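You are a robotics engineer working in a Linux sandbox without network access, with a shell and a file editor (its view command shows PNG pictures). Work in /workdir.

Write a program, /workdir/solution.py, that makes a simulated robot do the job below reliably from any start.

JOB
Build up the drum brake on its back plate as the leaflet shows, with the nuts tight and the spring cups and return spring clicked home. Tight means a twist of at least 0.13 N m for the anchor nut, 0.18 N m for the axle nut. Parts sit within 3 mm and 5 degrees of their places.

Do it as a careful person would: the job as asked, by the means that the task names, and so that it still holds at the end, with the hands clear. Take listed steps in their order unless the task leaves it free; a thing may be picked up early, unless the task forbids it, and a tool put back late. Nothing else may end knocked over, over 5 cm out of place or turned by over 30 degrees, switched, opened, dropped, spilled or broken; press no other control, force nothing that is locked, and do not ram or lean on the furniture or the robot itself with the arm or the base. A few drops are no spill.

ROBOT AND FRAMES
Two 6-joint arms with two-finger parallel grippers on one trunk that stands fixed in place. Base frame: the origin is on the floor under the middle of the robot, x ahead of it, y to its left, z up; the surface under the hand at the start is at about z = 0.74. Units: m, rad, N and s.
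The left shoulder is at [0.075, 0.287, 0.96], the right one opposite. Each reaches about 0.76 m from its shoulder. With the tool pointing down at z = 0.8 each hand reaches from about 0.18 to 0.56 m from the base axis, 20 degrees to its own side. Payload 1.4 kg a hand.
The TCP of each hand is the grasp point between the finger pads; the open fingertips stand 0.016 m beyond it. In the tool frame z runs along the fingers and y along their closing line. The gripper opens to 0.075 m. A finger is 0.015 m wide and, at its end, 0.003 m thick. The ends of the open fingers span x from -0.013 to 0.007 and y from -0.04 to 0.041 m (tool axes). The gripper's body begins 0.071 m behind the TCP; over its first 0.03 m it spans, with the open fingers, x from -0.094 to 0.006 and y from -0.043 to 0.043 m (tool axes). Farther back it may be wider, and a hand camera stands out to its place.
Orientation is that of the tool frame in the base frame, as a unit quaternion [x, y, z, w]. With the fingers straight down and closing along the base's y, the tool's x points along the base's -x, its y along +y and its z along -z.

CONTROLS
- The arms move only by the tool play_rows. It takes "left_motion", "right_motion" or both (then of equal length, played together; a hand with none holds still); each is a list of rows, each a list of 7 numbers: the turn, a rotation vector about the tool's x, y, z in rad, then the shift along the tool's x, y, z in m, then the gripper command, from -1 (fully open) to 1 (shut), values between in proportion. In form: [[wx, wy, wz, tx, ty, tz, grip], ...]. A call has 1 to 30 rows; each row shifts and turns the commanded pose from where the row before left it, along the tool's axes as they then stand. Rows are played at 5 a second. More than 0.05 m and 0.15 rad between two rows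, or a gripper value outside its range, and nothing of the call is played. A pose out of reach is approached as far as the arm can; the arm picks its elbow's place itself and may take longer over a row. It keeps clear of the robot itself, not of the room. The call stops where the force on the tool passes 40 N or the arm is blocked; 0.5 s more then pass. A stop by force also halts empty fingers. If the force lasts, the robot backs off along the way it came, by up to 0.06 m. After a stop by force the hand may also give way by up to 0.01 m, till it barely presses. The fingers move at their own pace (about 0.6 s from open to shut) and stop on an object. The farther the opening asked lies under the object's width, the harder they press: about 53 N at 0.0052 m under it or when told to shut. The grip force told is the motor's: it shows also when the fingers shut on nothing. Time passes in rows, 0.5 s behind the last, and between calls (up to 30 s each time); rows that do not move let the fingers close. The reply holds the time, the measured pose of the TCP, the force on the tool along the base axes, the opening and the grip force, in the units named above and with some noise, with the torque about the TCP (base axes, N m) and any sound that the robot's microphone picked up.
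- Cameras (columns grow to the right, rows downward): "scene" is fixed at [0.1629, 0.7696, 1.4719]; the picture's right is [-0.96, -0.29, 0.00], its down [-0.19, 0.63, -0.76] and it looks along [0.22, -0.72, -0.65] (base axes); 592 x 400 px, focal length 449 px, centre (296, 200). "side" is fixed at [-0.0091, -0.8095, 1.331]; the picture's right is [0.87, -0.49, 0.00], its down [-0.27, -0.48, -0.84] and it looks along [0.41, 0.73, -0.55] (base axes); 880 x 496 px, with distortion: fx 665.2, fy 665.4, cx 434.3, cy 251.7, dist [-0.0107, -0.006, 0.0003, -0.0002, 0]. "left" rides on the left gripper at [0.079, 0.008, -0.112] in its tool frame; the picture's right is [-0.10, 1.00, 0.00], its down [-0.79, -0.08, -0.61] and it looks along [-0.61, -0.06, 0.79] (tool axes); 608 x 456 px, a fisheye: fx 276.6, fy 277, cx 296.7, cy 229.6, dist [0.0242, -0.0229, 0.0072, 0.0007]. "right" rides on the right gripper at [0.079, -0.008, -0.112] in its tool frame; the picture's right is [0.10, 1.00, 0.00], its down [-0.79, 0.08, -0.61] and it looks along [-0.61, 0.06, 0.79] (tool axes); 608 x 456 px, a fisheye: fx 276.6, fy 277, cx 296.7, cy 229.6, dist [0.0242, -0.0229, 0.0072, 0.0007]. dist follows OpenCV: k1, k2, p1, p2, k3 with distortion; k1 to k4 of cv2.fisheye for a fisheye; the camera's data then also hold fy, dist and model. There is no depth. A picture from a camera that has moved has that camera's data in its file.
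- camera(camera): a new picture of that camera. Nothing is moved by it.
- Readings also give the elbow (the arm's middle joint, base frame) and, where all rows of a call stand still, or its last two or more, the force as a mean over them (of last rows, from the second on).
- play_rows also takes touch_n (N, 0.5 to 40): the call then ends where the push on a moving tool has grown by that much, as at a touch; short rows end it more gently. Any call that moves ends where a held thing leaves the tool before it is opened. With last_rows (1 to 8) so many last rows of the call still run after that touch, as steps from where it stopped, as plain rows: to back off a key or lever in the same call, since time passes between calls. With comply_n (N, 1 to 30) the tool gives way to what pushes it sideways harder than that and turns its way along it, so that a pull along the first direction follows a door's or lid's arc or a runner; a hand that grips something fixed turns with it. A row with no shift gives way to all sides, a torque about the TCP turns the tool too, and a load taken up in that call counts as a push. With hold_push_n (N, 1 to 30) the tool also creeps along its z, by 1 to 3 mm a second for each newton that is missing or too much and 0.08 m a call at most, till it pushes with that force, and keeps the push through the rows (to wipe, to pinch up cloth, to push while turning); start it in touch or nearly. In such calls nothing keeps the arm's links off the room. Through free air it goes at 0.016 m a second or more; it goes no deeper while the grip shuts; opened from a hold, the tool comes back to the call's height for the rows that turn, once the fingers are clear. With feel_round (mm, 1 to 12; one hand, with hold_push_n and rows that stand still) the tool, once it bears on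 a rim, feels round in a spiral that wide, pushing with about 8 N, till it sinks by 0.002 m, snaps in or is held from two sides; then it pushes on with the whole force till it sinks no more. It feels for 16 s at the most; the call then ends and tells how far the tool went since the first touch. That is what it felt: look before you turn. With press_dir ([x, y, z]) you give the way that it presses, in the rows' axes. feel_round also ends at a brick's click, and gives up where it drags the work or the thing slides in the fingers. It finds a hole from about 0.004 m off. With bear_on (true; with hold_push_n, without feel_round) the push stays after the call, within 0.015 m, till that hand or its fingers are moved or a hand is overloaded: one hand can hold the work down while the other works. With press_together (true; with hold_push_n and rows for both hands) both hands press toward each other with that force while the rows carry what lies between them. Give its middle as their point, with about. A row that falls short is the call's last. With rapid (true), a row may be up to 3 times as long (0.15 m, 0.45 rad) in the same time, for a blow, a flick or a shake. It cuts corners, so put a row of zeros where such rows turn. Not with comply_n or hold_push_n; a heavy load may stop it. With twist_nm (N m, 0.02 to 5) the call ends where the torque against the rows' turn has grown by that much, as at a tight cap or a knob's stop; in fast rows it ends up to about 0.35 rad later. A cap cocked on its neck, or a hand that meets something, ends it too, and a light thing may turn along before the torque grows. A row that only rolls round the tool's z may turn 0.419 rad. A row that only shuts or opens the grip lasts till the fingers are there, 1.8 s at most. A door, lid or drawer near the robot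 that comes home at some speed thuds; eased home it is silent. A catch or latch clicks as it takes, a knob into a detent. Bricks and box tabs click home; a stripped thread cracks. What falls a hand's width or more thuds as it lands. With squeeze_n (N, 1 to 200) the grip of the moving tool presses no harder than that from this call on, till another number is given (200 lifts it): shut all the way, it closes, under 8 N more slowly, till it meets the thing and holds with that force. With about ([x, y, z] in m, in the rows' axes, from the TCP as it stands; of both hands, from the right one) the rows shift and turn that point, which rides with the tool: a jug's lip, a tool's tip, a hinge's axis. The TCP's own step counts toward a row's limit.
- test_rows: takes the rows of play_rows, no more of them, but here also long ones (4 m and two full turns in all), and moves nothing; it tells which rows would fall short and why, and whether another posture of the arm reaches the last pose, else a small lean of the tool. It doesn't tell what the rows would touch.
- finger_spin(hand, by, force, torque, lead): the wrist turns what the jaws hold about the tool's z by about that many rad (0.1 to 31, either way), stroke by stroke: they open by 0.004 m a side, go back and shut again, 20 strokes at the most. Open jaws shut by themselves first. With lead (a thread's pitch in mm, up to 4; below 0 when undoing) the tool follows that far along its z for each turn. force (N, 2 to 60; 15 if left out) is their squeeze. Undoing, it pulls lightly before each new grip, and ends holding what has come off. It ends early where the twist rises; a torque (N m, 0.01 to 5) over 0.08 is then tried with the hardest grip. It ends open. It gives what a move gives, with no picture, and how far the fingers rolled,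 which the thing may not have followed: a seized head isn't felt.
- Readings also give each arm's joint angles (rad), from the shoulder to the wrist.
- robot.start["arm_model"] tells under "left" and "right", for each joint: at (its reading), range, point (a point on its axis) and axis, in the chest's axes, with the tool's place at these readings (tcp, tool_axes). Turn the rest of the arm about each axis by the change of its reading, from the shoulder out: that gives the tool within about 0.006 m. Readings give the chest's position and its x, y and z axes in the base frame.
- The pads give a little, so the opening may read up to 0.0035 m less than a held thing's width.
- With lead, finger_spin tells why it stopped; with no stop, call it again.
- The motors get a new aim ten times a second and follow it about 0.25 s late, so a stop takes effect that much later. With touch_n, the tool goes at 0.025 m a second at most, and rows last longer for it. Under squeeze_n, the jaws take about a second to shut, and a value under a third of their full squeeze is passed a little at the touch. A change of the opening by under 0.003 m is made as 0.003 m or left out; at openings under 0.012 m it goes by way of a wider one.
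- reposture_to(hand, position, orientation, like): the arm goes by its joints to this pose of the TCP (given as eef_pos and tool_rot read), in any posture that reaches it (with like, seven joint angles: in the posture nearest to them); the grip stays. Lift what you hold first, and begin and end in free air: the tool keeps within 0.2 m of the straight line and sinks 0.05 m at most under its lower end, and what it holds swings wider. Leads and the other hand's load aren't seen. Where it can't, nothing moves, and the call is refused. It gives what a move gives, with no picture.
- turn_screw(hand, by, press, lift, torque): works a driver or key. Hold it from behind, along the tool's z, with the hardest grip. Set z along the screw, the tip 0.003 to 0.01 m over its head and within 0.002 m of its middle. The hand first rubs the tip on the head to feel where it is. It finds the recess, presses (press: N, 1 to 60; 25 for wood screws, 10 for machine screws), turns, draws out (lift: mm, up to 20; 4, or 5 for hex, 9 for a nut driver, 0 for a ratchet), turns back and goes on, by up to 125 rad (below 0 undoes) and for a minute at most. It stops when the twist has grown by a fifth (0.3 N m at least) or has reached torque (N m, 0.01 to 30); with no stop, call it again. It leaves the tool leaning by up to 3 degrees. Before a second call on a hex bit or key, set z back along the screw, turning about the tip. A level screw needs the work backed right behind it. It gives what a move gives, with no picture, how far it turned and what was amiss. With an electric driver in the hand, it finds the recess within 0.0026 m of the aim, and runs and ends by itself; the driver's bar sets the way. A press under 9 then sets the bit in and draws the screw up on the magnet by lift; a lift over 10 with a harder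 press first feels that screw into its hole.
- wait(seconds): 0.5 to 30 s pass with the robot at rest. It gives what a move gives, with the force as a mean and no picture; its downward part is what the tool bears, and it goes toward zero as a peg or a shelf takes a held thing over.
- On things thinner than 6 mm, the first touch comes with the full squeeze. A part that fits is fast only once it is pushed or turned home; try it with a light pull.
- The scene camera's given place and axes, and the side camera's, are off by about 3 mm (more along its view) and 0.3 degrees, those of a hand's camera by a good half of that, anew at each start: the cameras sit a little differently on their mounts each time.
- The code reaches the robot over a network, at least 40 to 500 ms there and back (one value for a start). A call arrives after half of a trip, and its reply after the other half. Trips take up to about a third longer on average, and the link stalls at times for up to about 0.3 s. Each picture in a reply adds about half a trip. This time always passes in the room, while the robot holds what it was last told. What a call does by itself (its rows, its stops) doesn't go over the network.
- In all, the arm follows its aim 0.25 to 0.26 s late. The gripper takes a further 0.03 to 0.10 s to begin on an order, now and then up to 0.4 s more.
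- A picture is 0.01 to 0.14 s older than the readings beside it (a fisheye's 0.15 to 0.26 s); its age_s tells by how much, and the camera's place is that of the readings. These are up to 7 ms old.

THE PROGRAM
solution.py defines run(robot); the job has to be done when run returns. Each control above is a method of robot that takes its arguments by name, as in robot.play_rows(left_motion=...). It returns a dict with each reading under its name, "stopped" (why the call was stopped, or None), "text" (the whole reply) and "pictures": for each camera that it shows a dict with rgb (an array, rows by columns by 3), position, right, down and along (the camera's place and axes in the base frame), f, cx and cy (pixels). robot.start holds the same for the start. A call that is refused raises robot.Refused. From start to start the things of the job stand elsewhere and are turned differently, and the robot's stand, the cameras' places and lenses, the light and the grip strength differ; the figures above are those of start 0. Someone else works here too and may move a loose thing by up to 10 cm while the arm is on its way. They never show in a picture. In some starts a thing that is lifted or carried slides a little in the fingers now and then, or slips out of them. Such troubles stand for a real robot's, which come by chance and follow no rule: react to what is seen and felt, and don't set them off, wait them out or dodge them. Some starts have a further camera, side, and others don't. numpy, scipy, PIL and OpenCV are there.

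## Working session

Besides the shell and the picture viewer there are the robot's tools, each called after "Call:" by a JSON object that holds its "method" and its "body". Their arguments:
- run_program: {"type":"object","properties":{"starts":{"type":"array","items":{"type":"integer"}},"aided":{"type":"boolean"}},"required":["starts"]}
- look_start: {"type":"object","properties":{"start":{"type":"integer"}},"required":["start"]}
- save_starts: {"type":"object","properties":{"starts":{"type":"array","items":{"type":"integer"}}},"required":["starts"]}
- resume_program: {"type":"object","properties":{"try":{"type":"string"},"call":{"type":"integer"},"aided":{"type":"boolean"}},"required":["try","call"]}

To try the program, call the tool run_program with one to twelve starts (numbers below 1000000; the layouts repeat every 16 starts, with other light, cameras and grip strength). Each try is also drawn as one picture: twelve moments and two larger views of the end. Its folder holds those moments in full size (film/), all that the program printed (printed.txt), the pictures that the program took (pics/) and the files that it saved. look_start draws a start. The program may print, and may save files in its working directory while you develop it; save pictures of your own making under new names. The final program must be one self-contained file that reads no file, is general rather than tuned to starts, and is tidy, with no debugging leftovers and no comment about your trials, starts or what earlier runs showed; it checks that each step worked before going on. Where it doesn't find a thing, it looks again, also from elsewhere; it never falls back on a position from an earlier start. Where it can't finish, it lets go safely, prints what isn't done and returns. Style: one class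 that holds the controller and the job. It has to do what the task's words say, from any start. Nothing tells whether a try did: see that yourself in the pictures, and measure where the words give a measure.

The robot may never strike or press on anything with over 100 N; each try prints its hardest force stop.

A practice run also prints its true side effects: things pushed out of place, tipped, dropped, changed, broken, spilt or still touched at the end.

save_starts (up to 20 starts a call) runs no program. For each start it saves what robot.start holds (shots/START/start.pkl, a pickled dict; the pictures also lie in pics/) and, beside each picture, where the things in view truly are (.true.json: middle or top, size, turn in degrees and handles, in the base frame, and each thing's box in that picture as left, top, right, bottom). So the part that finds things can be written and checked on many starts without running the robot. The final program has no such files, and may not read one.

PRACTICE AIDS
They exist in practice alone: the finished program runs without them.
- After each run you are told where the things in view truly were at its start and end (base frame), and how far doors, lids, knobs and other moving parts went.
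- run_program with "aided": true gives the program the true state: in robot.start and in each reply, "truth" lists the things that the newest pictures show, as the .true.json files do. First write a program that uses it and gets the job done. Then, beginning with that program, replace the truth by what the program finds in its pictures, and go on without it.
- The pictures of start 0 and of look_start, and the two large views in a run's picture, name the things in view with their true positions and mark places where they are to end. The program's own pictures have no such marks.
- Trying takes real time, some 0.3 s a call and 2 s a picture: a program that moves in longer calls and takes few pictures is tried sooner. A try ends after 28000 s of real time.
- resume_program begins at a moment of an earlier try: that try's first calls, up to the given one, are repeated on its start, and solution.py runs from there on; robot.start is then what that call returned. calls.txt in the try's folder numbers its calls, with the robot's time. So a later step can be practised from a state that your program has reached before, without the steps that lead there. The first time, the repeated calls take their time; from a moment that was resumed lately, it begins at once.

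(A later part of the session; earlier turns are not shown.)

```bash
cd /workdir; cat src/70_plan.py src/80_handle.py src/90_job.py; cat tools/build.py; ls tools exp; cat tools/harness.py 2>/dev/null
```

```text
    # ------------------------------------------------------------------ planning grips

    def strain(self, hand, poses, opening, bodies, load=None):
        """How near each tool pose comes to the joints' limits and to other things; infinite where it can't be taken."""
        joints = self.solve(hand, poses)
        slack = (self.slack(joints) - 0.04) / 0.25
        strain, reached = np.full(len(poses), np.inf), slack > 0
        if reached.any():
            room, fingers = self.gaps(hand, joints[reached], opening, bodies, load, 0.014, alone=True)
            shares = np.array([slack[reached], room[:, fingers].min(1) / 0.005, (room[:, ~fingers].min(1) - 0.0015) / 0.01])
            lean = np.arctan2(poses[reached, 2, 0], poses[reached, 2, 2]) % (2 * np.pi) - np.pi
            total = (np.maximum(1 - shares, 0) ** 2).sum(0) + 0.5 * (lean - 10 * DEG) ** 2 + 0.04 * joints[reached, 5] ** 2
            total += 2 * poses[reached, 2, 1] ** 2
            strain[reached] = np.where(shares.min(0) > 0, total, np.inf)
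        return strain

    def pinch_poses(self, part, point, direction, along):
        """The tool poses that pinch a part at a point, closing nearly level, at every tilt."""
        point, direction = self.carry(part.pose, np.multiply(point, MM)), part.pose[:3, :3] @ direction
        point[2] = max(point[2], self.floor_under(point[None], [self.plate, *self.boards])[0] + 7 * MM)
        if along:
            closings = [direction] if abs(direction[2]) < 0.3 else []
        elif abs(direction[2]) > 0.99:
            closings = self.spin(2, np.arange(0, np.pi, 15 * DEG))[:, :, 0]
        else:
            level = np.cross(direction, UP) / np.linalg.norm(direction[:2])
            leans = np.arange(-36, 37, 12) * DEG if part.kind == "return spring" else [0]
            closings = [level * np.cos(lean) + np.cross(direction, level) * np.sin(lean) for lean in leans]
        turns = [np.zeros((0, 3, 3))]
        for closing in (*closings, *np.negative(closings)):
            down = (closing * closing[2] - UP) / np.linalg.norm(closing[:2])
            turns.append(np.c_[np.cross(closing, down), closing, down] @ self.spin(1, -TILTS))
        turns = np.concatenate(turns)
        return self.frames(point - turns @ PAD, turns)

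    def picks(self, part):
        """The ways in which either hand can take a part, the easiest first."""
        picks, others = [], self.obstacles(part)
        for point, direction, width, along in PINCHES[part.kind]:
            poses = self.pinch_poses(part, point, direction, along)
            fingers = self.finger_balls((width + 3) * MM)
            centres = fingers[:, :3] @ np.swapaxes(poses[:, :3, :3], 1, 2) + poses[:, None, :3, 3]
            poses = poses[(self.distance([part], centres, 0.015) - fingers[:, 3]).min(1) > 0] if len(poses) else poses
            for hand in self.hands if len(poses) else ():
                clear = self.slack(self.solve(hand, self.frame(UP * 0.03) @ poses)) > 0.02
                spares = np.array([18, 12, 7]) * MM
                strains = np.array([self.strain(hand, poses[clear], width * MM + spare, others) for spare in spares])
                strains += np.array([[0], [0.25], [0.8]])
                for pose, column in zip(poses[clear], strains.T):
                    if np.isfinite(column.min()):
                        picks.append(Record(hand=hand, pose=pose, grip=self.inverse(pose) @ part.pose, width=width * MM,
                                            opening=width * MM + spares[column.argmin()], strain=column.min()))
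        return sorted(picks, key=lambda pick: pick.strain)

    def likenesses(self, kind):
        """The moves of a part onto itself."""
        traits = KINDS[kind]
        order = 24 if traits.order in (0, 6) else traits.order
        moves = self.frames(np.zeros(3), self.spin(2, np.arange(order) * 2 * np.pi / order))
        flip = self.frame(2 * self.shapes[kind].centre[2] * UP, (np.pi, 0, 0))
        return np.concatenate([moves, moves @ flip]) if traits.reversible else moves

    def best_mount(self, hand, grip, width, place, bodies):
        """The easiest way to bring a held part to its place: strain, the part's pose, and the height at which to let go."""
        seats = place.pose @ self.likenesses(place.kind)
        poses = seats @ self.inverse(grip)
        usable = self.slack(self.solve(hand, self.frame(UP * (place.depth + 0.012)) @ poses)) > 0.02
        best = np.inf, None, 0.0
        for drop in np.arange(0, place.drop + 1e-6, 2 * MM) if usable.any() else ():
            if drop * 60 < best[0]:
                strains = self.strain(hand, self.frame(UP * drop) @ poses[usable], width + 4 * MM, bodies) + drop * 60
                best = min(best, (strains.min(), seats[usable][strains.argmin()], drop), key=lambda entry: entry[0])
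        return best

    def direct_pick(self, part, picks, place):
        """The pick from which a part goes straight to its place with the least strain, if there is one."""
        best, least, tried, bodies = None, np.inf, {}, self.obstacles(part)
        for pick in picks:
            if pick.strain < least:
                alike = pick.grip[:3, 2] if KINDS[part.kind].order in (0, 6) else pick.grip[:3, :3].ravel()
                key = (pick.hand.name, pick.width, *np.round(alike, 2), *np.round(pick.grip[:3, 3], 3))
                if key not in tried:
                    tried[key] = self.best_mount(pick.hand, pick.grip, pick.width, place, bodies)[0]
                if pick.strain + tried[key] < least:
                    best, least = pick, pick.strain + tried[key]
        self.least = least  #dev
        return best

    def free_spots(self, part):
        """Level places on the boards and between them that have room for a small part."""
        x, y = np.meshgrid(np.arange(-0.14, 0.141, 0.02), np.arange(-0.38, 0.381, 0.02))
        spots = self.carry(self.plate.pose, np.c_[x.ravel(), y.ravel(), np.zeros(x.size)])
        spots[:, 2] = self.floor_under(spots, [self.plate, *self.boards])
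        disc = np.vstack([self.arc(radius)[::step] for radius, step in ((1, 9), (12, 4), (24, 3))]) * MM
        around = spots[:, None] + np.c_[disc, np.full(len(disc), 11 * MM)]
        level = np.ptp(self.floor_under(around, [self.plate, *self.boards]), axis=1) < 2 * MM
        roomy = self.distance(self.obstacles(part), around, 0.01).min(1) > 9 * MM
        return spots[level & roomy & (spots[:, 2] < self.plate.pose[2, 3] - 0.02)]

    def resting(self, kind, turn):
        """The tilt into which a part drops from a turn on level ground, and the angle that it drops through."""
        traits = KINDS[kind]
        tilt = np.arccos(np.clip(abs(turn[2, 2]) if traits.reversible else turn[2, 2], -1, 1)) / DEG
        rest = min(traits.rests, key=lambda rest: abs(rest - tilt))
        askew = abs(np.arcsin(turn[2, 1])) / DEG if traits.order in (1, 2) else 0
        return rest, max(abs(rest - tilt) * (3 if kind == "camshaft" and rest == 0 else 1), askew)

    def set_downs(self, part, picks, place):
        """Ways to pick a part and put it down nearer upright, or handier for mounting; the most promising first."""
        spots, bodies, options = self.free_spots(part), self.obstacles(part), {}
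        for pick in picks:
            for tilt in TILTS if abs(pick.pose[2, 1]) < 0.1 else ():
                rest, fall = self.resting(part.kind, self.tool_turn(0, tilt) @ pick.grip[:3, :3])
                cost = pick.strain + (fall / 12) ** 2 + max(abs(tilt - 5 * DEG) / DEG - 35, 0) / 8
                if fall < 24:
                    options.setdefault((rest, pick.hand.name), []).append((cost, pick, tilt))
        nearest = min(self.hands, key=lambda hand: np.linalg.norm(hand.shoulder - place.pose[:3, 3]))
        for (rest, _), entries in sorted(options.items(), key=lambda item: item[0][0] + min(entry[0] for entry in item[1])):
            for _, pick, tilt in sorted(entries, key=lambda entry: entry[0])[:3]:
                offsets = spots[:, :2] - pick.hand.shoulder[:2]
                headings = np.arctan2(offsets[:, 1], offsets[:, 0])[:, None] + np.arange(-90, 91, 30) * DEG
                held = self.body(part.kind, self.frame(turn=self.tool_turn(0, tilt)) @ pick.grip)
                stood = self.frame((*-self.middle(held)[:2], -self.lowest(held)), self.tool_turn(0, tilt))
                poses = (self.frames(spots[:, None], self.spin(2, headings)) @ stood).reshape(-1, 4, 4)
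                reach = np.linalg.norm(poses[:, :2, 3] - nearest.shoulder[:2], axis=1)
                strains = self.strain(pick.hand, self.frame(UP * 2 * MM) @ poses, pick.width + 10 * MM, bodies)
                strains += np.abs(reach - 0.36) * 6
                chosen = []
                for index in np.argsort(strains)[:min(np.isfinite(strains).sum(), 60)]:
                    laid = self.body(part.kind, poses[index] @ pick.grip)
                    outline = self.carry(laid.pose, laid.shape.balls[::4, :3]) * [1, 1, 0] + UP * (self.lowest(laid) + 11 * MM)
                    fresh = all(np.abs(poses[index] - other).max() > 0.07 for other in chosen)
                    if fresh and len(chosen) < 3 and self.distance(bodies, outline, 0.01).min() > 9 * MM:
                        chosen.append(poses[index])
                        yield pick, laid.pose, self.settled(laid, rest)

    def settled(self, part, rest):
        """A part after it has dropped into a rest tilt."""
        axis = part.pose[:3, 2] * (np.sign(part.pose[2, 2] + 1e-9) if KINDS[part.kind].reversible else 1)
        hinge = np.cross(UP, axis) / (np.linalg.norm(axis[:2]) + 1e-9)
        turn = self.frame(turn=hinge * (rest * DEG - np.arccos(np.clip(axis[2], -1, 1))))[:3, :3] @ part.pose[:3, :3]
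        return self.laid(part.kind, turn, self.middle(part), self.lowest(part))

    def hangings(self, part, picks):
        """Ways to lay the return spring across its two blocks, where it rolls upright by itself."""
        hung = self.body(part.kind, self.boards[0].pose @ self.frame(np.add(SPRING_BLOCKS, (0, 0, 1.05 - RING_RISE)) * MM))
        rolls = np.arange(-100, 101, 10) * DEG
        rises = (RING_RISE * (1 - np.cos(rolls) + np.abs(np.sin(rolls)))) * MM
        seats = hung.pose @ self.frames(np.c_[-RING_RISE * MM * np.sin(rolls), 0 * rolls, rises], self.spin(1, rolls))
        seats = np.concatenate([seats, seats @ self.frame(turn=(0, 0, np.pi))])
        options = []
        for pick in picks[:60]:
            strains = self.strain(pick.hand, seats @ self.inverse(pick.grip), pick.width + 10 * MM, self.obstacles(part))
            strains += pick.strain + np.tile(rolls, 2) ** 2
            options.append((strains.min(), pick, seats[strains.argmin()]))
        for strain, pick, seat in sorted(options, key=lambda option: option[0])[:1]:
            if np.isfinite(strain):
                yield pick, seat, hung

    def plan(self, part, place, detours):
        """The first pick on a way to mount a part, and where to put it down in between (None: nowhere)."""
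        picks = self.picks(part)
        pick = self.direct_pick(part, picks, place)
        if pick or not detours:
            return pick, None
        moves = self.set_downs(part, picks, place)
        if part.kind == "return spring":
            moves = chain(self.hangings(part, picks), (move for move in moves if move[2].pose[2, 2] < 0.9))
        loose = self.loose
        for pick, seat, result in islice(moves, 12 // detours):
            self.loose = [body for body in loose if body is not part]
            onward = self.plan(result, place, detours - 1)[0]
            self.loose = loose
            if onward:
                return pick, seat
        return None, None

    # ------------------------------------------------------------------ handling

    def line(self, hand, pose, step=4 * MM):
        """Rows of true joint angles along a straight way from where the tool is to a pose."""
        start = self.tool_pose(hand)
        turn = self.twist(self.inverse(start) @ pose)[3:]
        count = int(max(np.linalg.norm((pose - start)[:3, 3]) / step, np.linalg.norm(turn) / 0.06)) + 1
        shares = np.linspace(0, 1, count + 1)[1:, None]
        return self.solve(hand, self.frames(start[:3, 3] + shares * (pose - start)[:3, 3],
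                                            start[:3, :3] @ Rotation.from_rotvec(shares * turn).as_matrix()))

    def rise(self, hand, height):
        """Lifts the hand straight up, at first slowly."""
        way = self.raised(hand, self.tool_pose(hand), height)
        rows = self.spaced(hand, way, 0.08)
        return self.play((hand, self.led(hand, np.vstack([rows[:4], rows[4::3], rows[-1:], rows[-1:]]))))

    def shut(self, hand, width, squeeze=200):
        """Closes the fingers gently on something of that width; tells whether they hold it."""
        self.set_opening(hand, min(hand.opening, width + 4 * MM))
        self.set_opening(hand, 0, squeeze_n=squeeze)
        self.note("shut", hand.name, width / MM, hand.width / MM, self.reply[hand.name + "_finger_force"])  #dev
        return -4.5 * MM < hand.width - width < 3 * MM

    def take(self, part, pick):
        """Looks at a part once more from just above, grips it and lifts it; tells whether the hand has it."""
        hand, others = pick.hand, self.obstacles(part)
        self.park(self.other(hand))
        self.tag = "take " + part.kind  #dev
        hand.opening = pick.opening
        self.travel(hand, self.frame(UP * 0.026) @ pick.pose)
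        view, before = self.look(hand), part.pose.copy()
        self.snap(part, view, 0.006)
        self.refine(part, [view], 4 * MM, 1 * MM, 0.005, 0.05 if KINDS[part.kind].order or part.pose[2, 2] < 0.9 else 0, (2, 1.2, 0.8), others)
        self.note("resight", part.kind, part.score, (part.pose - before)[:3, 3] / MM)  #dev
        if part.score < 0.15:
            part.pose, part.seen = before, False
            return False
        pose = part.pose @ self.inverse(pick.grip)
        self.settle(hand, pose, 2 * MM, self.led(hand, self.line(hand, pose)))
        held = self.shut(hand, pick.width)
        part.seen = False
        if held:
            self.loose = [other for other in self.loose if other is not part]
            hand.held, hand.hold, hand.grip = part, hand.width, pick.grip.copy()
            hand.grip[[0, 2], 3] = (self.inverse(self.tool_pose(hand)) @ part.pose)[[0, 2], 3]
            hand.grasp = hand.grip
        else:
            self.set_opening(hand, pick.opening)
        self.rise(hand, 0.04)
        return held

    def sight_held(self, hand, view):
        """Fits the held part's place in the fingers to a view."""
        tool = view.pose @ self.inverse(hand.mount)
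        body, pivot = self.body(hand.held.kind, tool @ hand.grasp), tool @ self.frame(PAD)
        spread = np.array([2 * MM, 0.5 * MM, 2 * MM, 0.7 * DEG, 1.5 * DEG, 0.7 * DEG])
        found = self.fit([body], [view], pivot, spread, (4, 3, 2, 1.2, 0.8), self.obstacles()[:1])
        self.note("held", hand.held.kind, found.score, found.amount, np.r_[found.state[:3] / MM, found.state[3:] / DEG])  #dev
        if found.score > 0.15:
            hand.grip = self.inverse(tool) @ found.move @ body.pose
        return found.score

    def locate(self, hand):
        """Takes a picture and makes the arm's model agree with the plate in it."""
        view = self.look(hand)
        held = [self.body(hand.held.kind, self.tool_pose(hand) @ hand.grip)] if hand.held else []
        sighting = self.sight_plate(view, 6, held)
        if sighting:
            view.pose = self.plate.pose @ sighting.camera
            hand.local = hand.local + self.solve(hand, view.pose @ self.inverse(hand.mount)) - self.true_joints(hand)
        return view

    def seat_for(self, hand, place, near):
        """The pose of the held part at its place, turned about its axis as it is with the tool at a pose."""
        now, seats = near @ hand.grip, place.pose @ self.likenesses(place.kind)
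        seat = seats[np.argmax((seats[:, :3, :3] * now[:3, :3]).sum((1, 2)))]
        if KINDS[place.kind].order in (0, 6):
            seat = seat @ self.frame(turn=(0, 0, self.twist(self.inverse(seat) @ now)[5]))
        return seat

    def offset(self, hand, place):
        """How far the held part's foot is from its seat, in the base frame."""
        tool = self.tool_pose(hand)
        return self.carry(tool @ hand.grip, place.foot) - self.carry(self.seat_for(hand, place, tool), place.foot)

    def line_up(self, hand, place, seat):
        """Brings the held part just over its place, by sight."""
        self.travel(hand, self.frame(UP * (place.depth + 0.012)) @ seat @ self.inverse(hand.grip))
        for _ in range(2):
            self.sight_held(hand, self.locate(hand))
            self.note("offset", self.offset(hand, place) / MM - UP * place.depth / MM)  #dev
            pose = self.frame(UP * (place.depth + 4 * MM)) @ self.seat_for(hand, place, self.tool_pose(hand)) @ self.inverse(hand.grip)
            self.settle(hand, pose, 1.3 * MM)

    def press(self, hand, force, feel=None, rows=3):
        """Pushes straight down with a force, feeling round for a hole if asked."""
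        options = {"feel_round": feel} if feel else {}
        grip = 1 - 2 * hand.opening / FULL_OPENING
        reply = self.robot.play_rows(**{hand.name + "_motion": [[0, 0, 0, 0, 0, 0, grip]] * rows}, hold_push_n=force,
                                     press_dir=(-self.forward(hand, hand.joints)[2, :3]).tolist(), **options)
        self.take_reply(reply, [hand])

    def let_go(self, hand, spare=5 * MM):
        self.set_opening(hand, max(hand.width, 0) + spare + 2 * MM)
        hand.held = None

    # ------------------------------------------------------------------ the job

    def place(self, kind, spot, depth, drop, on=None, yaw=0):
        """Where a part belongs (mm, on the plate or another part), how deep it goes on, and how far it may be dropped."""
        base = next((part for part in self.mounted if part.kind == on), self.plate)
        return Record(kind=kind, pose=base.pose @ self.frame(np.multiply(spot, MM), (0, 0, yaw * DEG)), depth=depth * MM,
                      drop=drop * MM, foot=np.array([0, 88 * np.sign(self.shapes[kind].centre[1]), 15]) * MM * ("shoe" in kind))

    def places(self):
        """The places of the parts, in the leaflet's order."""
        shoes = dict(zip(SIDES, ("left shoe", "right shoe")))
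        yield from (self.place("anchor bush", (ANCHOR_PIN[0], side * ANCHOR_PIN[1], 0), 36, 10) for side in SIDES)
        yield self.place("cam bush", (*CAM_HOLE, -17), 17, 10)
        yield from (self.place(shoes[side], (0, 0, 0), 25, 0) for side in SIDES)
        yield self.place("camshaft", (*CAM_HOLE, -20.4), 24.4, 16, yaw=90)
        yield from (self.place("roller", (ROLLER_PIN[0], side * ROLLER_PIN[1], 19), 12.5, 8, shoes[side]) for side in SIDES)
        yield self.place("link", (ANCHOR_PIN[0], 0, 19), 17, 10)
        yield from (self.place("anchor nut", (ANCHOR_PIN[0], side * ANCHOR_PIN[1], 24), 12, 2) for side in SIDES)
        yield from (self.place("steady spring", (STEADY_PIN[0], side * STEADY_PIN[1], 19), 21, 10) for side in SIDES)
        yield from (self.place("cup", (STEADY_PIN[0], side * STEADY_PIN[1], 30), 10, 0) for side in SIDES)
        yield self.place("return spring", (SPRING_POST[0], 0, 20.05 - RING_RISE), 9.5, 0)
        yield self.place("hub", (0, 0, 26), 70, 4)
        yield self.place("washer", (0, 0, 78), 18, 8)
        yield self.place("axle nut", (0, 0, 82.2), 13.8, 2)
import sys,re; sys.path.insert(0,'/workdir/tools')
from dev import source
s=source()
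if len(sys.argv)>1: s+=open('/workdir/tools/harness.py').read()+open(sys.argv[1]).read()
else: s=''.join(l for l in s.splitlines(True) if not l.rstrip().endswith('#dev'))
compile(s,'solution.py','exec'); open('/workdir/solution.py','w').write(s); print(len(s.splitlines()),'lines')
exp:
ident.py
ins.py
probe.py
survey.py

tools:
ba0.py
ba1.py
base.py
build.py
dev.py
ed.py
fake.py
geo.py
harness.py
kin2.py
kinfit.py
layout0.py
montage.py
pfit.py
platefit.py
plot.py
runs.py
shapeba.py


# ---------------------------------------------------------------- development harness
import pickle, time, os, sys, traceback
cv2.setNumThreads(1)
def fmt(a):
    if isinstance(a,(float,np.floating)): return '%.3g'%a if abs(a)<100 else '%.0f'%a
    if isinstance(a,np.ndarray): return '['+' '.join('%.4g'%round(x,4) if np.abs(a).max()<1 and a.size!=6 else '%.2f'%x for x in a.ravel())+']'
    return str(a)
class Proxy:
    def __init__(s,r,job,first=0): s.r=r; s.n=first; s.job=job; s.start=r.start; s.Refused=r.Refused; s.truth=r.start.get('truth'); s.txt=open('replies.txt','w')
    def __getattr__(s,k):
        def f(**kw):
            out=getattr(s.r,k)(**kw); s.n+=1; s.truth=out.get('truth') or s.truth
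            if k!='camera':
                s.txt.write('#%d %s %s\n%s\n'%(s.n,k,{a:(len(b) if isinstance(b,list) and len(b)!=3 else b) for a,b in kw.items()},'\n'.join(l for l in out['text'].split('\n') if not l.startswith(('left_','right_','chest','truth'))))); s.txt.flush()
            return out
        return f
class Dev(BrakeBuilder):
    def __init__(s,robot):
        s.logf=open('log.txt','w'); s.t0=time.time(); s.kept=[]; BrakeBuilder.__init__(s,Proxy(robot,s))
    def note(s,*a): s.logf.write('%d %.0f %.0f '%(s.robot.n,s.reply['time_s'],time.time()-s.t0)+' '.join(map(fmt,a))+'\n'); s.logf.flush()
    def keep(s,v):
        v.n=s.robot.n; h=v.hand
        s.kept.append(dict(n=v.n,hand=h.name,joints=v.joints,lag=v.lag,width=v.width,pose=v.pose.copy(),tag=getattr(s,'tag',None),held=h.held and h.held.kind,grip=h.grip,grasp=h.grasp,local=h.local,truth=s.robot.truth,mounted=[(b.kind,b.pose.copy()) for b in s.mounted],loose=[(b.kind,b.pose.copy(),b.seen) for b in s.loose]))
    def dump(s):
        pickle.dump(dict(kept=s.kept,boards=[(b.kind,b.pose) for b in s.boards],plate=s.plate.pose,hands={h.name:(h.model,h.mount) for h in s.hands},sightings=[{**vars(x),'hand':x.hand.name} for x in s.sightings]),open('state.pkl','wb'))
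    def things(s):
        t=s.robot.truth; return t['things'] if isinstance(t,dict) else t
def run(robot):
    job=Dev(robot)
    try: experiment(job)
    except Exception: job.note(traceback.format_exc()); print(traceback.format_exc()[-150:])
    job.note('end',job.reply['time_s'],time.process_time()); job.dump()
```

```bash
cd /workdir; export OMP_NUM_THREADS=1 OPENBLAS_NUM_THREADS=1; python tools/build.py exp/ins.py; cat tools/fake.py; cat tools/runs.py; cat tools/dev.py; cat tools/ed.py; ls runs; df -h /workdir | tail -1
```

```text
1767 lines
# kinematic stand-in robot that checks row limits; pictures come from a saved start
import sys; sys.path.insert(0,'/workdir/tools')
from dev import *; import base
class Fake:
    class Refused(Exception): pass
    def __init__(s,n):
        s.start=pickle.load(open('/workdir/shots/%d/start.pkl'%n,'rb')); s.t=0; s.n=n
        s.P={h:[np.array(s.start[h+'_eef_pos']),base.Rot.from_quat(s.start[h+'_tool_rot']).as_matrix(),.075] for h in('left','right')}
    def play_rows(s,**kw):
        for h in s.P:
            rows=kw.get(h+'_motion',[]); assert len(rows)<=30
            for r in rows:
                r=np.array(r); assert np.linalg.norm(r[:3])<.15 and np.linalg.norm(r[3:6])<.05,r
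                p,R,_=s.P[h]; s.P[h]=[p+R@r[3:6],R@base.Rot.from_rotvec(r[:3]).as_matrix(),(1-r[6])/2*.075]; assert base.ik(h,*s.P[h][:2]) is not None,s.P[h]
        s.t+=max(len(kw.get(h+'_motion',[])) for h in s.P)*.2+.8
        out=dict(stopped=None,text='',time_s=s.t)
        for h,(p,R,w) in s.P.items(): out.update({h+'_eef_pos':p,h+'_tool_rot':base.Rot.from_matrix(R).as_quat(),h+'_grip_width':w,h+'_contact_force':[0,0,0],h+'_wrist_torque':[0,0,0],h+'_finger_force':0})
        return out
    def camera(s,camera): return dict(pictures=s.start['pictures'],truth=json.load(open('/workdir/shots/%d/pics/000_%s.true.json'%(s.n,camera))))
if __name__=='__main__':
    g={}; exec(open('/workdir/solution.py').read(),g); os.makedirs('/workdir/tmp/fake',exist_ok=True); os.chdir('/workdir/tmp/fake')
    g['Dev'].sight_plate=lambda *a,**k:None; g['Dev'].calibrate_arms=lambda *a:None
    g['run'](Fake(int(sys.argv[1])))
import sys; sys.path.insert(0,'/workdir/tools')
from dev import *
M=load(); R=M.Record; MM=1e-3; DEG=np.pi/180
class Stub:
    def __init__(s): s.start=pickle.load(open('/workdir/shots/0/start.pkl','rb'))
class Job(M.BrakeBuilder):
    def note(s,*a):
        if s.verbose: print(*[np.round(x,3) if isinstance(x,(float,np.ndarray,np.floating)) else x for x in a])
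    def keep(s,v): pass
    verbose=False
_sh=None
def loadrun(run,repose=True,only=None,tail=False):
    global _sh
    if _sh is not None: Job.make_shapes=lambda s:_sh
    J=Job(Stub()); _sh=J.shapes; st=pickle.load(open(run+'/state.pkl','rb')); J.plate.pose=st['plate']; J.plate_guess=st['plate'][:3,3].copy(); H={h.name:h for h in J.hands}
    for n,h in H.items(): h.model,h.mount=st['hands'][n]
    J.sightings=[R(**{**x,'hand':H[x['hand']]}) for x in st['sightings']]
    V=[]; T={}; J.boards=[J.body(*b) for b in st.get('boards',[])]
    F=sorted([f for f in glob.glob(run+'/pics/*.png') if f.endswith(('left.png','right.png')) and not os.path.basename(f).startswith('000')],key=lambda f:int(os.path.basename(f).split('_')[0]))
    for k,f in zip(st['kept'],F[len(F)-len(st['kept']):] if tail else F):
        assert k['hand'] in f; f=[f]
        if only and not only(k): continue
        v=J.make_view(pic(f[0])); v.__dict__.update(k); v.hand=H[k['hand']]; v.lit=v.free.copy(); J.mask_gripper(v); v.f=f[0]
        if repose: J.repose(v)
        V.append(v); t=k['truth']
        for t in (t['things'] if isinstance(t,dict) else t or []): T[t['name'],tuple(t['centre'])]=t
    return J,V,list(T.values())
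def zoom(J,v,c,half,px=300,gamma=0.8):
    # perspective crop looking at point c, up = world z
    d=c-v.pose[:3,3]; d/=np.linalg.norm(d); r=np.cross(d,[0,0,1]); r/=np.linalg.norm(r); u=np.cross(d,r); a=np.linspace(-half,half,px); A,B=np.meshgrid(a,a)
    im=J.sample(v.rgb,J.project(v,c+A[...,None]*r+B[...,None]*u),cv2.INTER_CUBIC)[:,:,::-1]
    return (255*(im/255.)**gamma).astype(np.uint8)
def ortho(J,v,pose,x0,x1,y0,y1,z=0,ppm=4,grid=10,gamma=0.8):
    # top view in the frame 'pose' (mm); x up, y left
    xs=np.arange(x1,x0,-1/ppm); ys=np.arange(y1,y0,-1/ppm); Y,X=np.meshgrid(ys,xs)
    im=J.sample(v.rgb,J.project(v,J.carry(pose,np.stack([X,Y,0*X+z],-1)*MM)),cv2.INTER_CUBIC)[:,:,::-1]
    im=(255*(im/255.)**gamma).astype(np.uint8).copy()
    if grid:
        for x in range(int(np.ceil(x0/grid))*grid,int(x1)+1,grid):
            for y in range(int(np.ceil(y0/grid))*grid,int(y1)+1,grid):
                cv2.circle(im,(int(round((y1-y)*ppm)),int(round((x1-x)*ppm))),2 if x%50==0 and y%50==0 else 1,(0,255,255),-1)
            if x%(2*grid)==0: cv2.putText(im,str(x),(0,int((x1-x)*ppm)+4),0,.4,(0,0,255),1)
        for y in range(int(np.ceil(y0/grid))*grid,int(y1)+1,grid):
            if y%(2*grid)==0: cv2.putText(im,str(y),(int((y1-y)*ppm)-10,10),0,.4,(0,0,255),1)
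    return im
def withfound(s,only=lambda k:k['tag']=='survey'):
    J,V,T=loadrun('runs/009_start%d'%s,only=only); f=pickle.load(open('tmp/found%d.pkl'%s,'rb'))
    J.boards=[J.body(*b) for b in f['boards']]; J.loose=[J.body(*b[:2]) for b in f['B'][:5]]
    for h,m in zip(J.hands,f['models']): h.model=m
    for v in V: J.repose(v)
    for v,p in zip([v for v in V if v.tag=='survey'],f['poses']): v.pose=p
    return J,V,T
import sys,glob,os,pickle,json
sys.path.insert(0,'/workdir/tools')
import numpy as np, cv2
from montage import montage
np.set_printoptions(precision=3,suppress=True,linewidth=200)
def source():
    fs=sorted(glob.glob('/workdir/src/[0-9]*.py')); return ''.join(open(f).read() for f in fs)
def load():
    open('/workdir/tmp/sol_mod.py','w').write(source()); sys.path.insert(0,'/workdir/tmp')
    import importlib, sol_mod; return importlib.reload(sol_mod)
def pic(path):
    c=json.load(open(path.replace('.png','.json'))); c['rgb']=cv2.imread(path)[:,:,::-1].copy(); return c
def overlay(J,view,bodies,others=(),s=3,crop=None,gamma=0.8,size=None):
    e=J.visible_edges(view,bodies,others)
    if crop is None:
        if len(e.pixels)==0: crop=(0,0,608,300)
        elif size: c=((e.pixels.min(0)+e.pixels.max(0))/2).astype(int); crop=(max(0,c[0]-size//2),max(0,c[1]-size//2),max(0,c[0]-size//2)+size,max(0,c[1]-size//2)+size)
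        else: a=np.maximum(e.pixels.min(0)-10,0).astype(int); b=(e.pixels.max(0)+10).astype(int); crop=(*a,*b)
    im=view.rgb[crop[1]:crop[3],crop[0]:crop[2],::-1]; im=(255*(im/255.)**gamma).astype(np.uint8)
    im=cv2.resize(im,None,fx=s,fy=s,interpolation=cv2.INTER_CUBIC)
    if len(e.pixels):
        sup=J.edge_support(view,e)[0]
        for p,k in zip(e.pixels,sup):
            q=((p-crop[:2]+0.5)*s-0.5); cv2.circle(im,tuple(np.round(q*16).astype(int)),12,(0,255,0) if k>0.4 else (0,0,255),-1,cv2.LINE_AA,4)
    return im
def sub(f,a,b):
    f='/workdir/'+f; s=open(f).read(); assert s.count(a)>=1,(f,a); open(f,'w').write(s.replace(a,b))
def method(f,name,text):
    # replace a whole method (with decorator) by text
    import re
    f='/workdir/'+f; s=open(f).read(); m=re.search(r'(    @staticmethod\n)?    def %s\(.*?\n(?=\n    (?:def |@|# ---)|\n*\Z)'%name,s,re.S); assert m,name
    t=text.strip('\n'); open(f,'w').write(s[:m.start()]+t+'\n'+s[m.end():] if t else s[:m.start()]+s[m.end()+1:])
002_start7
003_start0
004_start0
005_start13
005_start14
005_start4
005_start5
006_start0
006_start1
006_start16
006_start3
007_start0
007_start3
007_start4
008_start0
008_start1
008_start3
008_start5
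009_start12
009_start13
009_start2
009_start4
009_start7
009_start9
010_start0
010_start1
011_start0
011_start17
012_start0
012_start21
/dev/vda        252G  2.1G   80G   3% /
```

Call:
{"method": "run_program", "body": {"starts": [1,6,10,15], "aided": true}}

```text
start 1: the program ran to its end; ended at 1033 s after 349 calls; force stops 0; side effects: none; picture: runs/013_start1/film.png
truly, at the start (base frame, m): anchor bush middle [0.274, 0.209, 0.75], turned -126.0 degrees; left trailer brakeshoe middle [0.582, 0.321, 0.763], turned -132.0 degrees; cam roller middle [0.513, 0.123, 0.747], turned 142.0 degrees; blue steady spring middle [0.48, 0.175, 0.759], turned -90.0 degrees; anchor bush middle [0.304, -0.116, 0.75], turned 6.0 degrees; right trailer brakeshoe middle [0.515, -0.363, 0.769], turned -90.0 degrees; cam roller middle [0.261, -0.298, 0.747], turned 74.0 degrees; blue steady spring middle [0.48, -0.225, 0.759], turned -90.0 degrees; flanged cam bush middle [0.371, 0.441, 0.75], turned 110.0 degrees; brake camshaft middle [0.435, 0.399, 0.765], turned -55.0 degrees; anchor link middle [0.372, 0.193, 0.762], turned -90.0 degrees; alloy hub middle [0.345, -0.365, 0.778], turned -90.0 degrees; black axle washer middle [0.345, -0.24, 0.762], turned -90.0 degrees; spring cup middle [0.438, 0.139, 0.756], turned -113.0 degrees; anchor nut middle [0.299, 0.087, 0.745], turned 20.0 degrees; spring cup middle [0.333, -0.199, 0.756], turned 175.0 degrees
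truly, at the end (base frame, m): anchor bush middle [0.398, -0.029, 0.8], turned -73.0 degrees; left trailer brakeshoe middle [0.455, 0.092, 0.792], turned -87.0 degrees; cam roller middle [0.531, 0.125, 0.747], turned 162.0 degrees; blue steady spring middle [0.48, 0.175, 0.759], turned -90.0 degrees; anchor bush middle [0.386, -0.066, 0.799], turned 66.0 degrees; right trailer brakeshoe middle [0.471, -0.074, 0.817], turned -97.0 degrees; cam roller middle [0.261, -0.298, 0.747], turned 74.0 degrees; blue steady spring middle [0.48, -0.225, 0.759], turned -90.0 degrees; flanged cam bush middle [0.535, -0.023, 0.796], turned 44.0 degrees; brake camshaft middle [0.459, 0.393, 0.751], turned -71.0 degrees; anchor link middle [0.372, 0.193, 0.762], turned -90.0 degrees; alloy hub middle [0.345, -0.365, 0.778], turned -90.0 degrees; black axle washer middle [0.345, -0.24, 0.762], turned -90.0 degrees; spring cup middle [0.438, 0.164, 0.756], turned -139.0 degrees; anchor nut middle [0.299, 0.087, 0.745], turned 20.0 degrees; spring cup middle [0.333, -0.199, 0.756], turned 175.0 degrees
no camshaft

start 6: the program ran to its end; ended at 1080 s after 333 calls; force stops 1, the hardest at 40 N; side effects: none; picture: runs/013_start6/film.png
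truly, at the start (base frame, m): anchor bush middle [0.499, 0.175, 0.762], turned 105.0 degrees; left trailer brakeshoe middle [0.514, 0.263, 0.769], turned -90.0 degrees; cam roller middle [0.635, 0.276, 0.747], turned 171.0 degrees; blue steady spring middle [0.48, 0.125, 0.759], turned -90.0 degrees; anchor bush middle [0.588, -0.314, 0.762], turned -4.0 degrees; right trailer brakeshoe middle [0.502, -0.424, 0.769], turned -91.0 degrees; cam roller middle [0.348, -0.246, 0.759], turned 71.0 degrees; blue steady spring middle [0.47, -0.285, 0.759], turned -91.0 degrees; flanged cam bush middle [0.367, 0.342, 0.75], turned 95.0 degrees; brake camshaft middle [0.302, -0.001, 0.765], turned 174.0 degrees; anchor link middle [0.372, 0.143, 0.762], turned -90.0 degrees; alloy hub middle [0.312, -0.391, 0.778], turned -160.0 degrees; black axle washer middle [0.335, -0.298, 0.762], turned -91.0 degrees; spring cup middle [0.335, 0.167, 0.756], turned 72.0 degrees; anchor nut middle [0.567, 0.357, 0.745], turned 123.0 degrees; spring cup middle [0.523, -0.225, 0.744], turned 11.0 degrees
truly, at the end (base frame, m): anchor bush middle [0.375, -0.099, 0.8], turned 75.0 degrees; left trailer brakeshoe middle [0.456, -0.013, 0.81], turned -87.0 degrees; cam roller middle [0.548, -0.107, 0.797], turned 100.0 degrees; blue steady spring middle [0.48, 0.125, 0.759], turned -90.0 degrees; anchor bush middle [0.4, -0.026, 0.8], turned -138.0 degrees; right trailer brakeshoe middle [0.482, -0.19, 0.788], turned -76.0 degrees; cam roller middle [0.543, -0.053, 0.825], turned 160.0 degrees; blue steady spring middle [0.47, -0.285, 0.759], turned -91.0 degrees; flanged cam bush middle [0.537, -0.075, 0.788], turned 82.0 degrees; brake camshaft middle [0.537, -0.075, 0.8], turned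 -92.0 degrees; anchor link middle [0.384, -0.088, 0.802], turned -24.0 degrees; alloy hub middle [0.312, -0.391, 0.778], turned -160.0 degrees; black axle washer middle [0.335, -0.298, 0.762], turned -91.0 degrees; spring cup middle [0.335, 0.167, 0.756], turned 72.0 degrees; anchor nut middle [0.567, 0.357, 0.745], turned 123.0 degrees; spring cup middle [0.539, -0.224, 0.744], turned -6.0 degrees

start 10: the program ran to its end; ended at 468 s after 156 calls; force stops 0; side effects: none; picture: runs/013_start10/film.png
truly, at the start (base frame, m): anchor bush middle [0.406, -0.029, 0.75], turned 171.0 degrees; left trailer brakeshoe middle [0.601, 0.261, 0.769], turned -90.0 degrees; cam roller middle [0.626, 0.345, 0.747], turned -113.0 degrees; blue steady spring middle [0.565, 0.123, 0.759], turned -90.0 degrees; anchor bush middle [0.603, -0.327, 0.762], turned 99.0 degrees; right trailer brakeshoe middle [0.611, -0.407, 0.769], turned -89.0 degrees; cam roller middle [0.516, -0.268, 0.759], turned 39.0 degrees; blue steady spring middle [0.575, -0.269, 0.759], turned -89.0 degrees; flanged cam bush middle [0.436, 0.273, 0.762], turned -127.0 degrees; brake camshaft middle [0.674, 0.116, 0.777], turned -167.0 degrees; anchor link middle [0.457, 0.142, 0.762], turned -90.0 degrees; alloy hub middle [0.442, -0.41, 0.778], turned -89.0 degrees; black axle washer middle [0.441, -0.285, 0.762], turned -89.0 degrees; spring cup middle [0.444, 0.382, 0.744], turned 74.0 degrees; anchor nut middle [0.372, -0.018, 0.745], turned -6.0 degrees; spring cup middle [0.381, -0.093, 0.744], turned 112.0 degrees
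truly, at the end (base frame, m): anchor bush middle [0.503, -0.03, 0.8], turned 95.0 degrees; left trailer brakeshoe middle [0.602, 0.261, 0.769], turned -91.0 degrees; cam roller middle [0.626, 0.345, 0.747], turned -113.0 degrees; blue steady spring middle [0.566, 0.124, 0.759], turned -91.0 degrees; anchor bush middle [0.508, -0.087, 0.8], turned 89.0 degrees; right trailer brakeshoe middle [0.611, -0.407, 0.769], turned -89.0 degrees; cam roller middle [0.516, -0.268, 0.759], turned 39.0 degrees; blue steady spring middle [0.575, -0.269, 0.759], turned -89.0 degrees; flanged cam bush middle [0.633, -0.062, 0.8], turned -104.0 degrees; brake camshaft middle [0.675, 0.116, 0.777], turned -167.0 degrees; anchor link middle [0.458, 0.143, 0.762], turned -91.0 degrees; alloy hub middle [0.442, -0.41, 0.778], turned -89.0 degrees; black axle washer middle [0.441, -0.285, 0.762], turned -89.0 degrees; spring cup middle [0.444, 0.382, 0.744], turned 74.0 degrees; anchor nut middle [0.372, -0.018, 0.745], turned -6.0 degrees; spring cup middle [0.381, -0.093, 0.744], turned 112.0 degrees
^
Refused: row 1 steps farther than a row can; nothing moved

start 15: the program ran to its end; ended at 1144 s after 395 calls; force stops 0; side effects: none; picture: runs/013_start15/film.png
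truly, at the start (base frame, m): anchor bush middle [0.266, 0.094, 0.75], turned -78.0 degrees; left trailer brakeshoe middle [0.514, 0.363, 0.769], turned -90.0 degrees; cam roller middle [0.616, 0.28, 0.759], turned 93.0 degrees; blue steady spring middle [0.48, 0.225, 0.759], turned -90.0 degrees; anchor bush middle [0.393, -0.184, 0.762], turned -13.0 degrees; right trailer brakeshoe middle [0.514, -0.313, 0.769], turned -90.0 degrees; cam roller middle [0.414, -0.138, 0.759], turned 120.0 degrees; blue steady spring middle [0.48, -0.175, 0.759], turned -90.0 degrees; flanged cam bush middle [0.371, 0.308, 0.762], turned -91.0 degrees; brake camshaft middle [0.412, 0.463, 0.765], turned 130.0 degrees; anchor link middle [0.372, 0.243, 0.762], turned -90.0 degrees; alloy hub middle [0.345, -0.315, 0.778], turned -90.0 degrees; black axle washer middle [0.345, -0.19, 0.762], turned -90.0 degrees; spring cup middle [0.323, 0.499, 0.744], turned 3.0 degrees; anchor nut middle [0.53, 0.21, 0.757], turned -11.0 degrees; spring cup middle [0.506, -0.121, 0.744], turned 6.0 degrees
truly, at the end (base frame, m): anchor bush middle [0.435, -0.007, 0.799], turned 51.0 degrees; left trailer brakeshoe middle [0.458, 0.071, 0.82], turned -83.0 degrees; cam roller middle [0.632, 0.282, 0.751], turned 90.0 degrees; blue steady spring middle [0.48, 0.225, 0.759], turned -90.0 degrees; anchor bush middle [0.402, 0.056, 0.799], turned -176.0 degrees; right trailer brakeshoe middle [0.455, -0.035, 0.807], turned -90.0 degrees; cam roller middle [0.523, 0.046, 0.8], turned 127.0 degrees; blue steady spring middle [0.48, -0.175, 0.759], turned -90.0 degrees; flanged cam bush middle [0.537, 0.024, 0.788], turned -115.0 degrees; brake camshaft middle [0.412, 0.463, 0.765], turned 130.0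 degrees; anchor link middle [0.372, 0.243, 0.762], turned -90.0 degrees; alloy hub middle [0.345, -0.315, 0.778], turned -90.0 degrees; black axle washer middle [0.345, -0.19, 0.762], turned -90.0 degrees; spring cup middle [0.323, 0.499, 0.744], turned 3.0 degrees; anchor nut middle [0.53, 0.209, 0.757], turned -11.0 degrees; spring cup middle [0.506, -0.121, 0.744], turned 6.0 degrees
no roller
```

```bash
cd /workdir; grep -v "sight \|calibrated\|large\|stock\|board\|route" runs/013_start15/log.txt | sed -n 10,130p | cut -c1-170
```

```text
41 78 110 settle left [-0.03 0.16 0.21 -0.02 0.05 -0.01] [-0.53 0.91 -2.37]
44 89 120 settle right [0.01 0.38 -0.01 0.24 -0.07 0.02] [-1.24 -0.63 -3.44]
45 93 122 settle right [0.04 0.16 0.62 -0.24 0.02 0.03] [-1.10 -0.48 -4.28]
46 97 124 settle right [0.07 -0.12 0.07 -0.16 -0.03 -0.03] [-0.0449 0.9631 0.8211]
48 103 132 settle right [0.05 -0.14 0.16 0.28 0.18 0.05] [-1.34 -1.14 -0.39]
50 110 138 settle right [0.00 0.07 -0.14 -0.05 0.11 -0.09] [0.7915 0.1368 -0.0027]
52 117 142 settle right [-0.07 0.02 -1.32 0.31 0.09 -0.03] [3.01 1.16 6.02]
53 121 145 settle right [-0.07 0.06 0.09 0.03 -0.05 -0.01] [-0.0403 -0.7015 -0.97]
59 164 287 inspected anchor bush [0.3958 -0.1769 0.7653] 0 0.364 0.0161
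59 164 287 PLAN anchor bush right 17 35 5 0.00408 0.0147
60 171 290 settle right [0.06 0.17 0.32 -0.17 -0.11 -0.10] [-2.12 -0.04 -2.18]
61 174 293 settle right [0.07 -0.07 -0.02 -0.04 -0.00 0.02] [0.3121 0.6712 0.4772]
63 180 298 settle right [0.02 0.11 -0.09 0.06 0.00 0.08] [-0.0832 0.1615 -0.3797]
65 182 299 shut right 17 16.2 56.9
67 184 304 held anchor bush 0.201 60.3 [-0.41 -0.11 0.70 -0.08 0.44 0.01]
69 192 312 settle right [0.04 0.29 -0.90 0.53 0.22 0.01] [0.94 0.68 1.57]
70 192 314 held anchor bush 0.135 57.4 [-0.35 -0.05 0.70 -0.02 0.32 0.00]
70 192 314 offset [1.87 -0.67 13.52]
71 196 319 settle right [0.02 0.24 0.24 0.11 0.06 -0.09] [-1.40 -1.65 -2.94]
72 200 324 settle right [-0.08 -0.02 -0.20 -0.20 0.06 0.06] [1.91 0.86 0.93]
73 204 328 settle right [-0.05 0.09 -0.02 0.32 -0.09 -0.06] [-0.81 -1.33 -0.54]
74 208 333 settle right [0.11 -0.49 0.26 -0.40 0.17 0.09] [0.65 1.57 2.83]
75 208 335 held anchor bush 0.0983 58.4 [-0.20 -0.10 0.59 -0.02 0.16 0.00]
75 208 335 offset [0.78 1.61 6.87]
76 212 339 settle right [0.03 -0.17 -0.14 -0.10 0.02 0.03] [0.84 1.28 2.00]
77 216 343 settle right [0.03 0.12 0.17 0.16 -0.03 -0.07] [-1.37 -1.15 -1.64]
78 219 347 settle right [0.06 0.02 -0.20 0.02 0.03 0.06] [0.1828 0.9427 0.7226]
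78 219 347 lined [0.21 0.96 40.72] F [0.4 -0.5 -0.2] 16.2
79 237 367 felt [1.64 0.54 38.37] F [0.80 1.50 7.60] 16.2
80 237 370 held anchor bush 0.181 61.7 [-0.09 -0.17 1.69 0.04 -0.55 -0.00]
80 237 370 seen [0.54 1.80 38.33] F [0.80 1.50 7.60] 16.2
81 254 391 felt [-0.03 2.40 38.47] F [1.00 0.40 9.60] 16.2
82 254 394 held anchor bush 0.209 60.2 [0.05 -0.15 1.63 0.04 -0.45 -0.01]
82 254 394 seen [0.79 1.89 38.52] F [1.00 0.40 9.60] 16.2
85 258 398 DONE anchor bush 0.0478 [1.85 0.51 1.03 0.06 -0.11 -0.03]
90 270 410 inspected anchor bush [0.2611 0.0974 0.7557] 0 0.365 0.00653
90 270 410 PLAN anchor bush left 17 35 5 0.00381 0.0144
91 278 415 settle left [0.09 0.05 0.20 -0.39 0.26 0.04] [0.27 0.17 -1.02]
93 283 419 settle left [-0.01 -0.09 -0.33 -0.01 0.13 0.10] [2.31 -1.78 1.27]
94 287 421 settle left [0.02 -0.10 0.15 -0.16 -0.02 -0.11] [-0.1478 -0.0017 -0.0108]
96 289 423 shut left 17 16.1 57
98 291 428 held anchor bush 0.421 61.2 [0.15 0.05 0.74 0.27 -1.06 -0.02]
100 299 434 settle left [0.02 0.05 -0.05 0.13 -0.06 -0.06] [-0.5723 0.0658 -0.1517]
101 299 437 held anchor bush 0.362 59.3 [0.51 0.03 0.23 0.17 -0.91 -0.01]
101 299 437 offset [0.09 1.64 11.65]
102 303 440 settle left [0.02 0.07 -0.05 -0.17 0.11 -0.14] [0.8875 -0.3625 -0.3581]
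103 303 443 held anchor bush 0.373 59.2 [0.33 0.04 0.48 0.20 -0.95 -0.02]
103 303 443 offset [1.11 -0.52 3.45]
104 307 446 settle left [0.03 -0.12 0.60 -0.09 -0.16 0.09] [-2.46 1.14 -1.48]
105 311 451 settle left [-0.03 0.16 -0.33 0.13 0.01 -0.13] [0.8665 -0.3083 0.1879]
105 311 451 lined [0.87 -0.31 40.19] F [-1.00 -0.20 -0.70] 16.1
106 329 474 felt [4.13 -2.54 38.12] F [-0.30 -1.70 10.00] 16.1
107 329 477 held anchor bush 0.361 59.2 [0.35 0.04 0.41 0.17 -0.95 -0.01]
107 329 477 seen [3.50 -2.64 39.38] F [-0.30 -1.70 10.00] 16.1
108 346 499 felt [3.79 -3.27 39.35] F [1.10 -2.30 11.60] 16.1
109 346 501 held anchor bush 0.351 59.2 [0.33 0.02 0.49 0.13 -0.69 -0.01]
109 346 501 seen [4.08 -2.81 39.34] F [1.10 -2.30 11.60] 16.1
112 350 507 DONE anchor bush 0.0988 [1.94 -2.12 1.46 0.29 0.26 -0.01]
116 361 517 inspected cam bush [0.3596 0.3167 0.7656] 8.54e-07 0.273 0.0154
116 361 518 PLAN cam bush left 28 46 20 0.0154 0.573
117 369 522 settle left [0.06 4.12 1.62 -5.14 0.87 -0.15] [-2.12 2.46 -22.99]
118 372 525 settle left [0.05 0.78 0.47 -1.22 0.18 -0.02] [-0.33 0.28 -4.89]
119 376 527 settle left [-0.14 0.36 -0.20 -0.13 -0.09 -0.04] [0.9826 0.6061 -0.8962]
121 382 532 settle left [-0.07 -0.14 0.40 -0.16 0.02 -0.23] [-2.07 0.53 -0.72]
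122 385 534 settle left [0.12 0.16 -0.30 -0.11 -0.01 0.09] [2.32 -0.63 0.37]
123 389 536 settle left [0.13 0.05 0.03 0.03 -0.02 -0.02] [-0.4991 -0.8215 -0.4089]
125 391 538 shut left 28 26.7 56.9
127 394 542 held cam bush 0.261 143 [-1.08 -0.45 2.82 -0.32 0.49 0.13]
129 402 548 settle left [0.00 0.43 0.28 0.16 0.23 -0.04] [-2.39 2.19 -5.56]
130 405 551 settle left [-0.07 0.22 0.06 0.00 -0.10 -0.07] [-0.52 0.80 -2.36]
131 405 554 held cam bush 0.235 143 [-1.12 -0.31 2.89 -0.17 0.57 0.07]
131 405 554 offset [0.57 2.55 10.28]
132 409 558 settle left [-0.04 0.07 -0.52 0.17 -0.02 -0.05] [1.66 -0.47 1.96]
133 413 562 settle left [0.01 -0.25 -0.29 0.29 0.13 0.08] [0.82 -0.17 3.59]
134 417 566 settle left [-0.00 -0.21 0.34 -0.15 0.08 0.22] [-0.3898 0.3345 0.2468]
135 417 568 held cam bush 0.224 144 [-0.63 -0.45 2.33 -0.34 0.95 0.14]
135 417 568 offset [-1.50 -0.16 4.60]
136 421 572 settle left [0.06 0.28 -0.21 0.07 -0.17 -0.07] [-0.49 -1.00 -1.53]
137 425 575 settle left [-0.04 0.31 -0.12 0.08 -0.13 -0.18] [-0.42 0.40 -2.33]
138 429 580 settle left [-0.15 0.10 -0.19 0.08 0.11 0.03] [1.19 1.45 -0.01]
139 432 583 settle left [0.10 -0.09 -0.30 0.09 0.01 0.05] [0.64 -1.62 2.31]
139 432 583 lined [0.74 -1.67 23.32] F [0.20 -0.10 -1.00] 26.7
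140 452 607 felt [0.44 -3.65 2.64] F [0.30 1.60 8.10] 26.7
141 452 610 held cam bush 0.279 121 [0.49 -0.85 0.50 -0.17 2.16 0.09]
141 452 610 seen [-0.44 -0.59 5.70] F [0.30 1.60 8.10] 26.7
144 456 615 DONE cam bush 0.112 [0.21 0.05 0.63 -0.17 -0.17 -0.08]
148 464 624 inspected left shoe [0.5025 0.3737 0.7699] 0 0.537 0.0132
148 464 624 PLAN left shoe left 7.5 25.5 10 0.00444 0.00751
149 470 627 settle left [0.53 1.62 3.19 -3.96 0.27 0.35] [-4.38 -5.42 -26.62]
150 474 629 settle left [0.15 -0.20 0.84 -1.16 -0.03 0.13] [1.35 -1.20 -2.00]
152 479 635 settle left [-0.05 -0.10 0.32 -0.38 -0.19 -0.04] [0.1869 -0.0914 -0.5783]
154 481 637 shut left 7.5 8.5 57.3
156 484 642 held left shoe 0.248 670 [0.56 -0.19 -0.28 0.06 -2.54 -2.20]
158 492 649 settle left [-0.05 1.23 0.49 -0.25 0.68 -0.02] [-2.78 3.87 -11.12]
159 495 653 settle left [-0.02 1.05 0.28 0.02 0.34 -0.20] [-2.95 2.64 -8.89]
160 499 657 settle left [0.03 0.41 -0.09 0.05 -0.02 0.08] [-0.62 -0.13 -2.63]
161 499 658 held left shoe 0.184 668 [-0.19 -0.54 0.26 -0.82 -2.15 -1.42]
161 499 658 offset [-0.07 0.38 8.25]
162 503 662 settle left [-0.16 -0.38 -0.03 0.17 0.11 -0.11] [0.74 1.56 2.90]
163 507 666 settle left [0.07 -0.21 -0.09 0.07 0.15 0.11] [0.56 -0.36 1.88]
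164 511 670 settle left [-0.04 0.25 0.36 -0.18 -0.11 -0.08] [-1.54 0.63 -3.33]
165 515 673 settle left [-0.02 -0.06 -0.18 0.11 0.10 0.03] [0.74 0.18 1.18]
166 515 674 held left shoe 0.226 669 [0.17 -0.57 0.28 0.22 -2.38 -1.85]
166 515 674 offset [0.49 -0.45 5.59]
167 519 678 settle left [-0.08 -0.12 0.34 -0.35 -0.29 -0.08] [-0.1011 -0.2279 -0.5844]
167 519 678 lined [-0.11 -0.28 28.54] F [-1.10 1.00 -3.80] 8.4
168 537 703 felt [3.47 -4.25 23.80] F [2.00 1.30 4.30] 8.4
169 537 706 held left shoe 0.178 667 [-0.35 -0.48 0.30 -0.84 -2.46 -1.25]
169 537 706 seen [4.99 -1.85 24.61] F [2.00 1.30 4.30] 8.4
170 554 727 felt [4.90 -1.83 24.60] F [1.40 1.00 4.80] 8.4
171 554 729 held left shoe 0.181 670 [-0.33 -0.47 0.19 -0.95 -2.30 -1.30]
171 554 729 seen [4.84 -2.03 24.56] F [1.40 1.00 4.80] 8.4
174 558 735 DONE left shoe 0.0464 [0.23 0.51 -0.28 -0.64 1.12 -0.05]
207 629 846 inspected right shoe [0.5206 -0.302 0.77] 2.34 0.472 0.0101
207 629 846 PLAN right shoe right 7.5 25.5 10.1 0.00282 0.00862
208 636 850 settle right [0.01 2.02 1.39 -1.35 2.11 -0.18] [-8.49 -5.80 -22.24]
209 639 852 settle right [0.13 0.21 0.07 -0.44 0.66 0.01] [0.98 -0.91 -1.87]
211 645 858 settle right [-0.05 -0.11 0.21 -0.15 -0.03 0.07] [-0.2709 -0.3217 0.0417]
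213 646 859 shut right 7.5 8.5 57.3
215 649 863 held right shoe 0.477 672 [-0.42 -0.37 0.82 -0.75 -0.45 1.24]
217 657 873 settle right [0.01 0.92 0.93 -0.03 0.11 -0.13] [-5.62 -3.47 -11.53]
```

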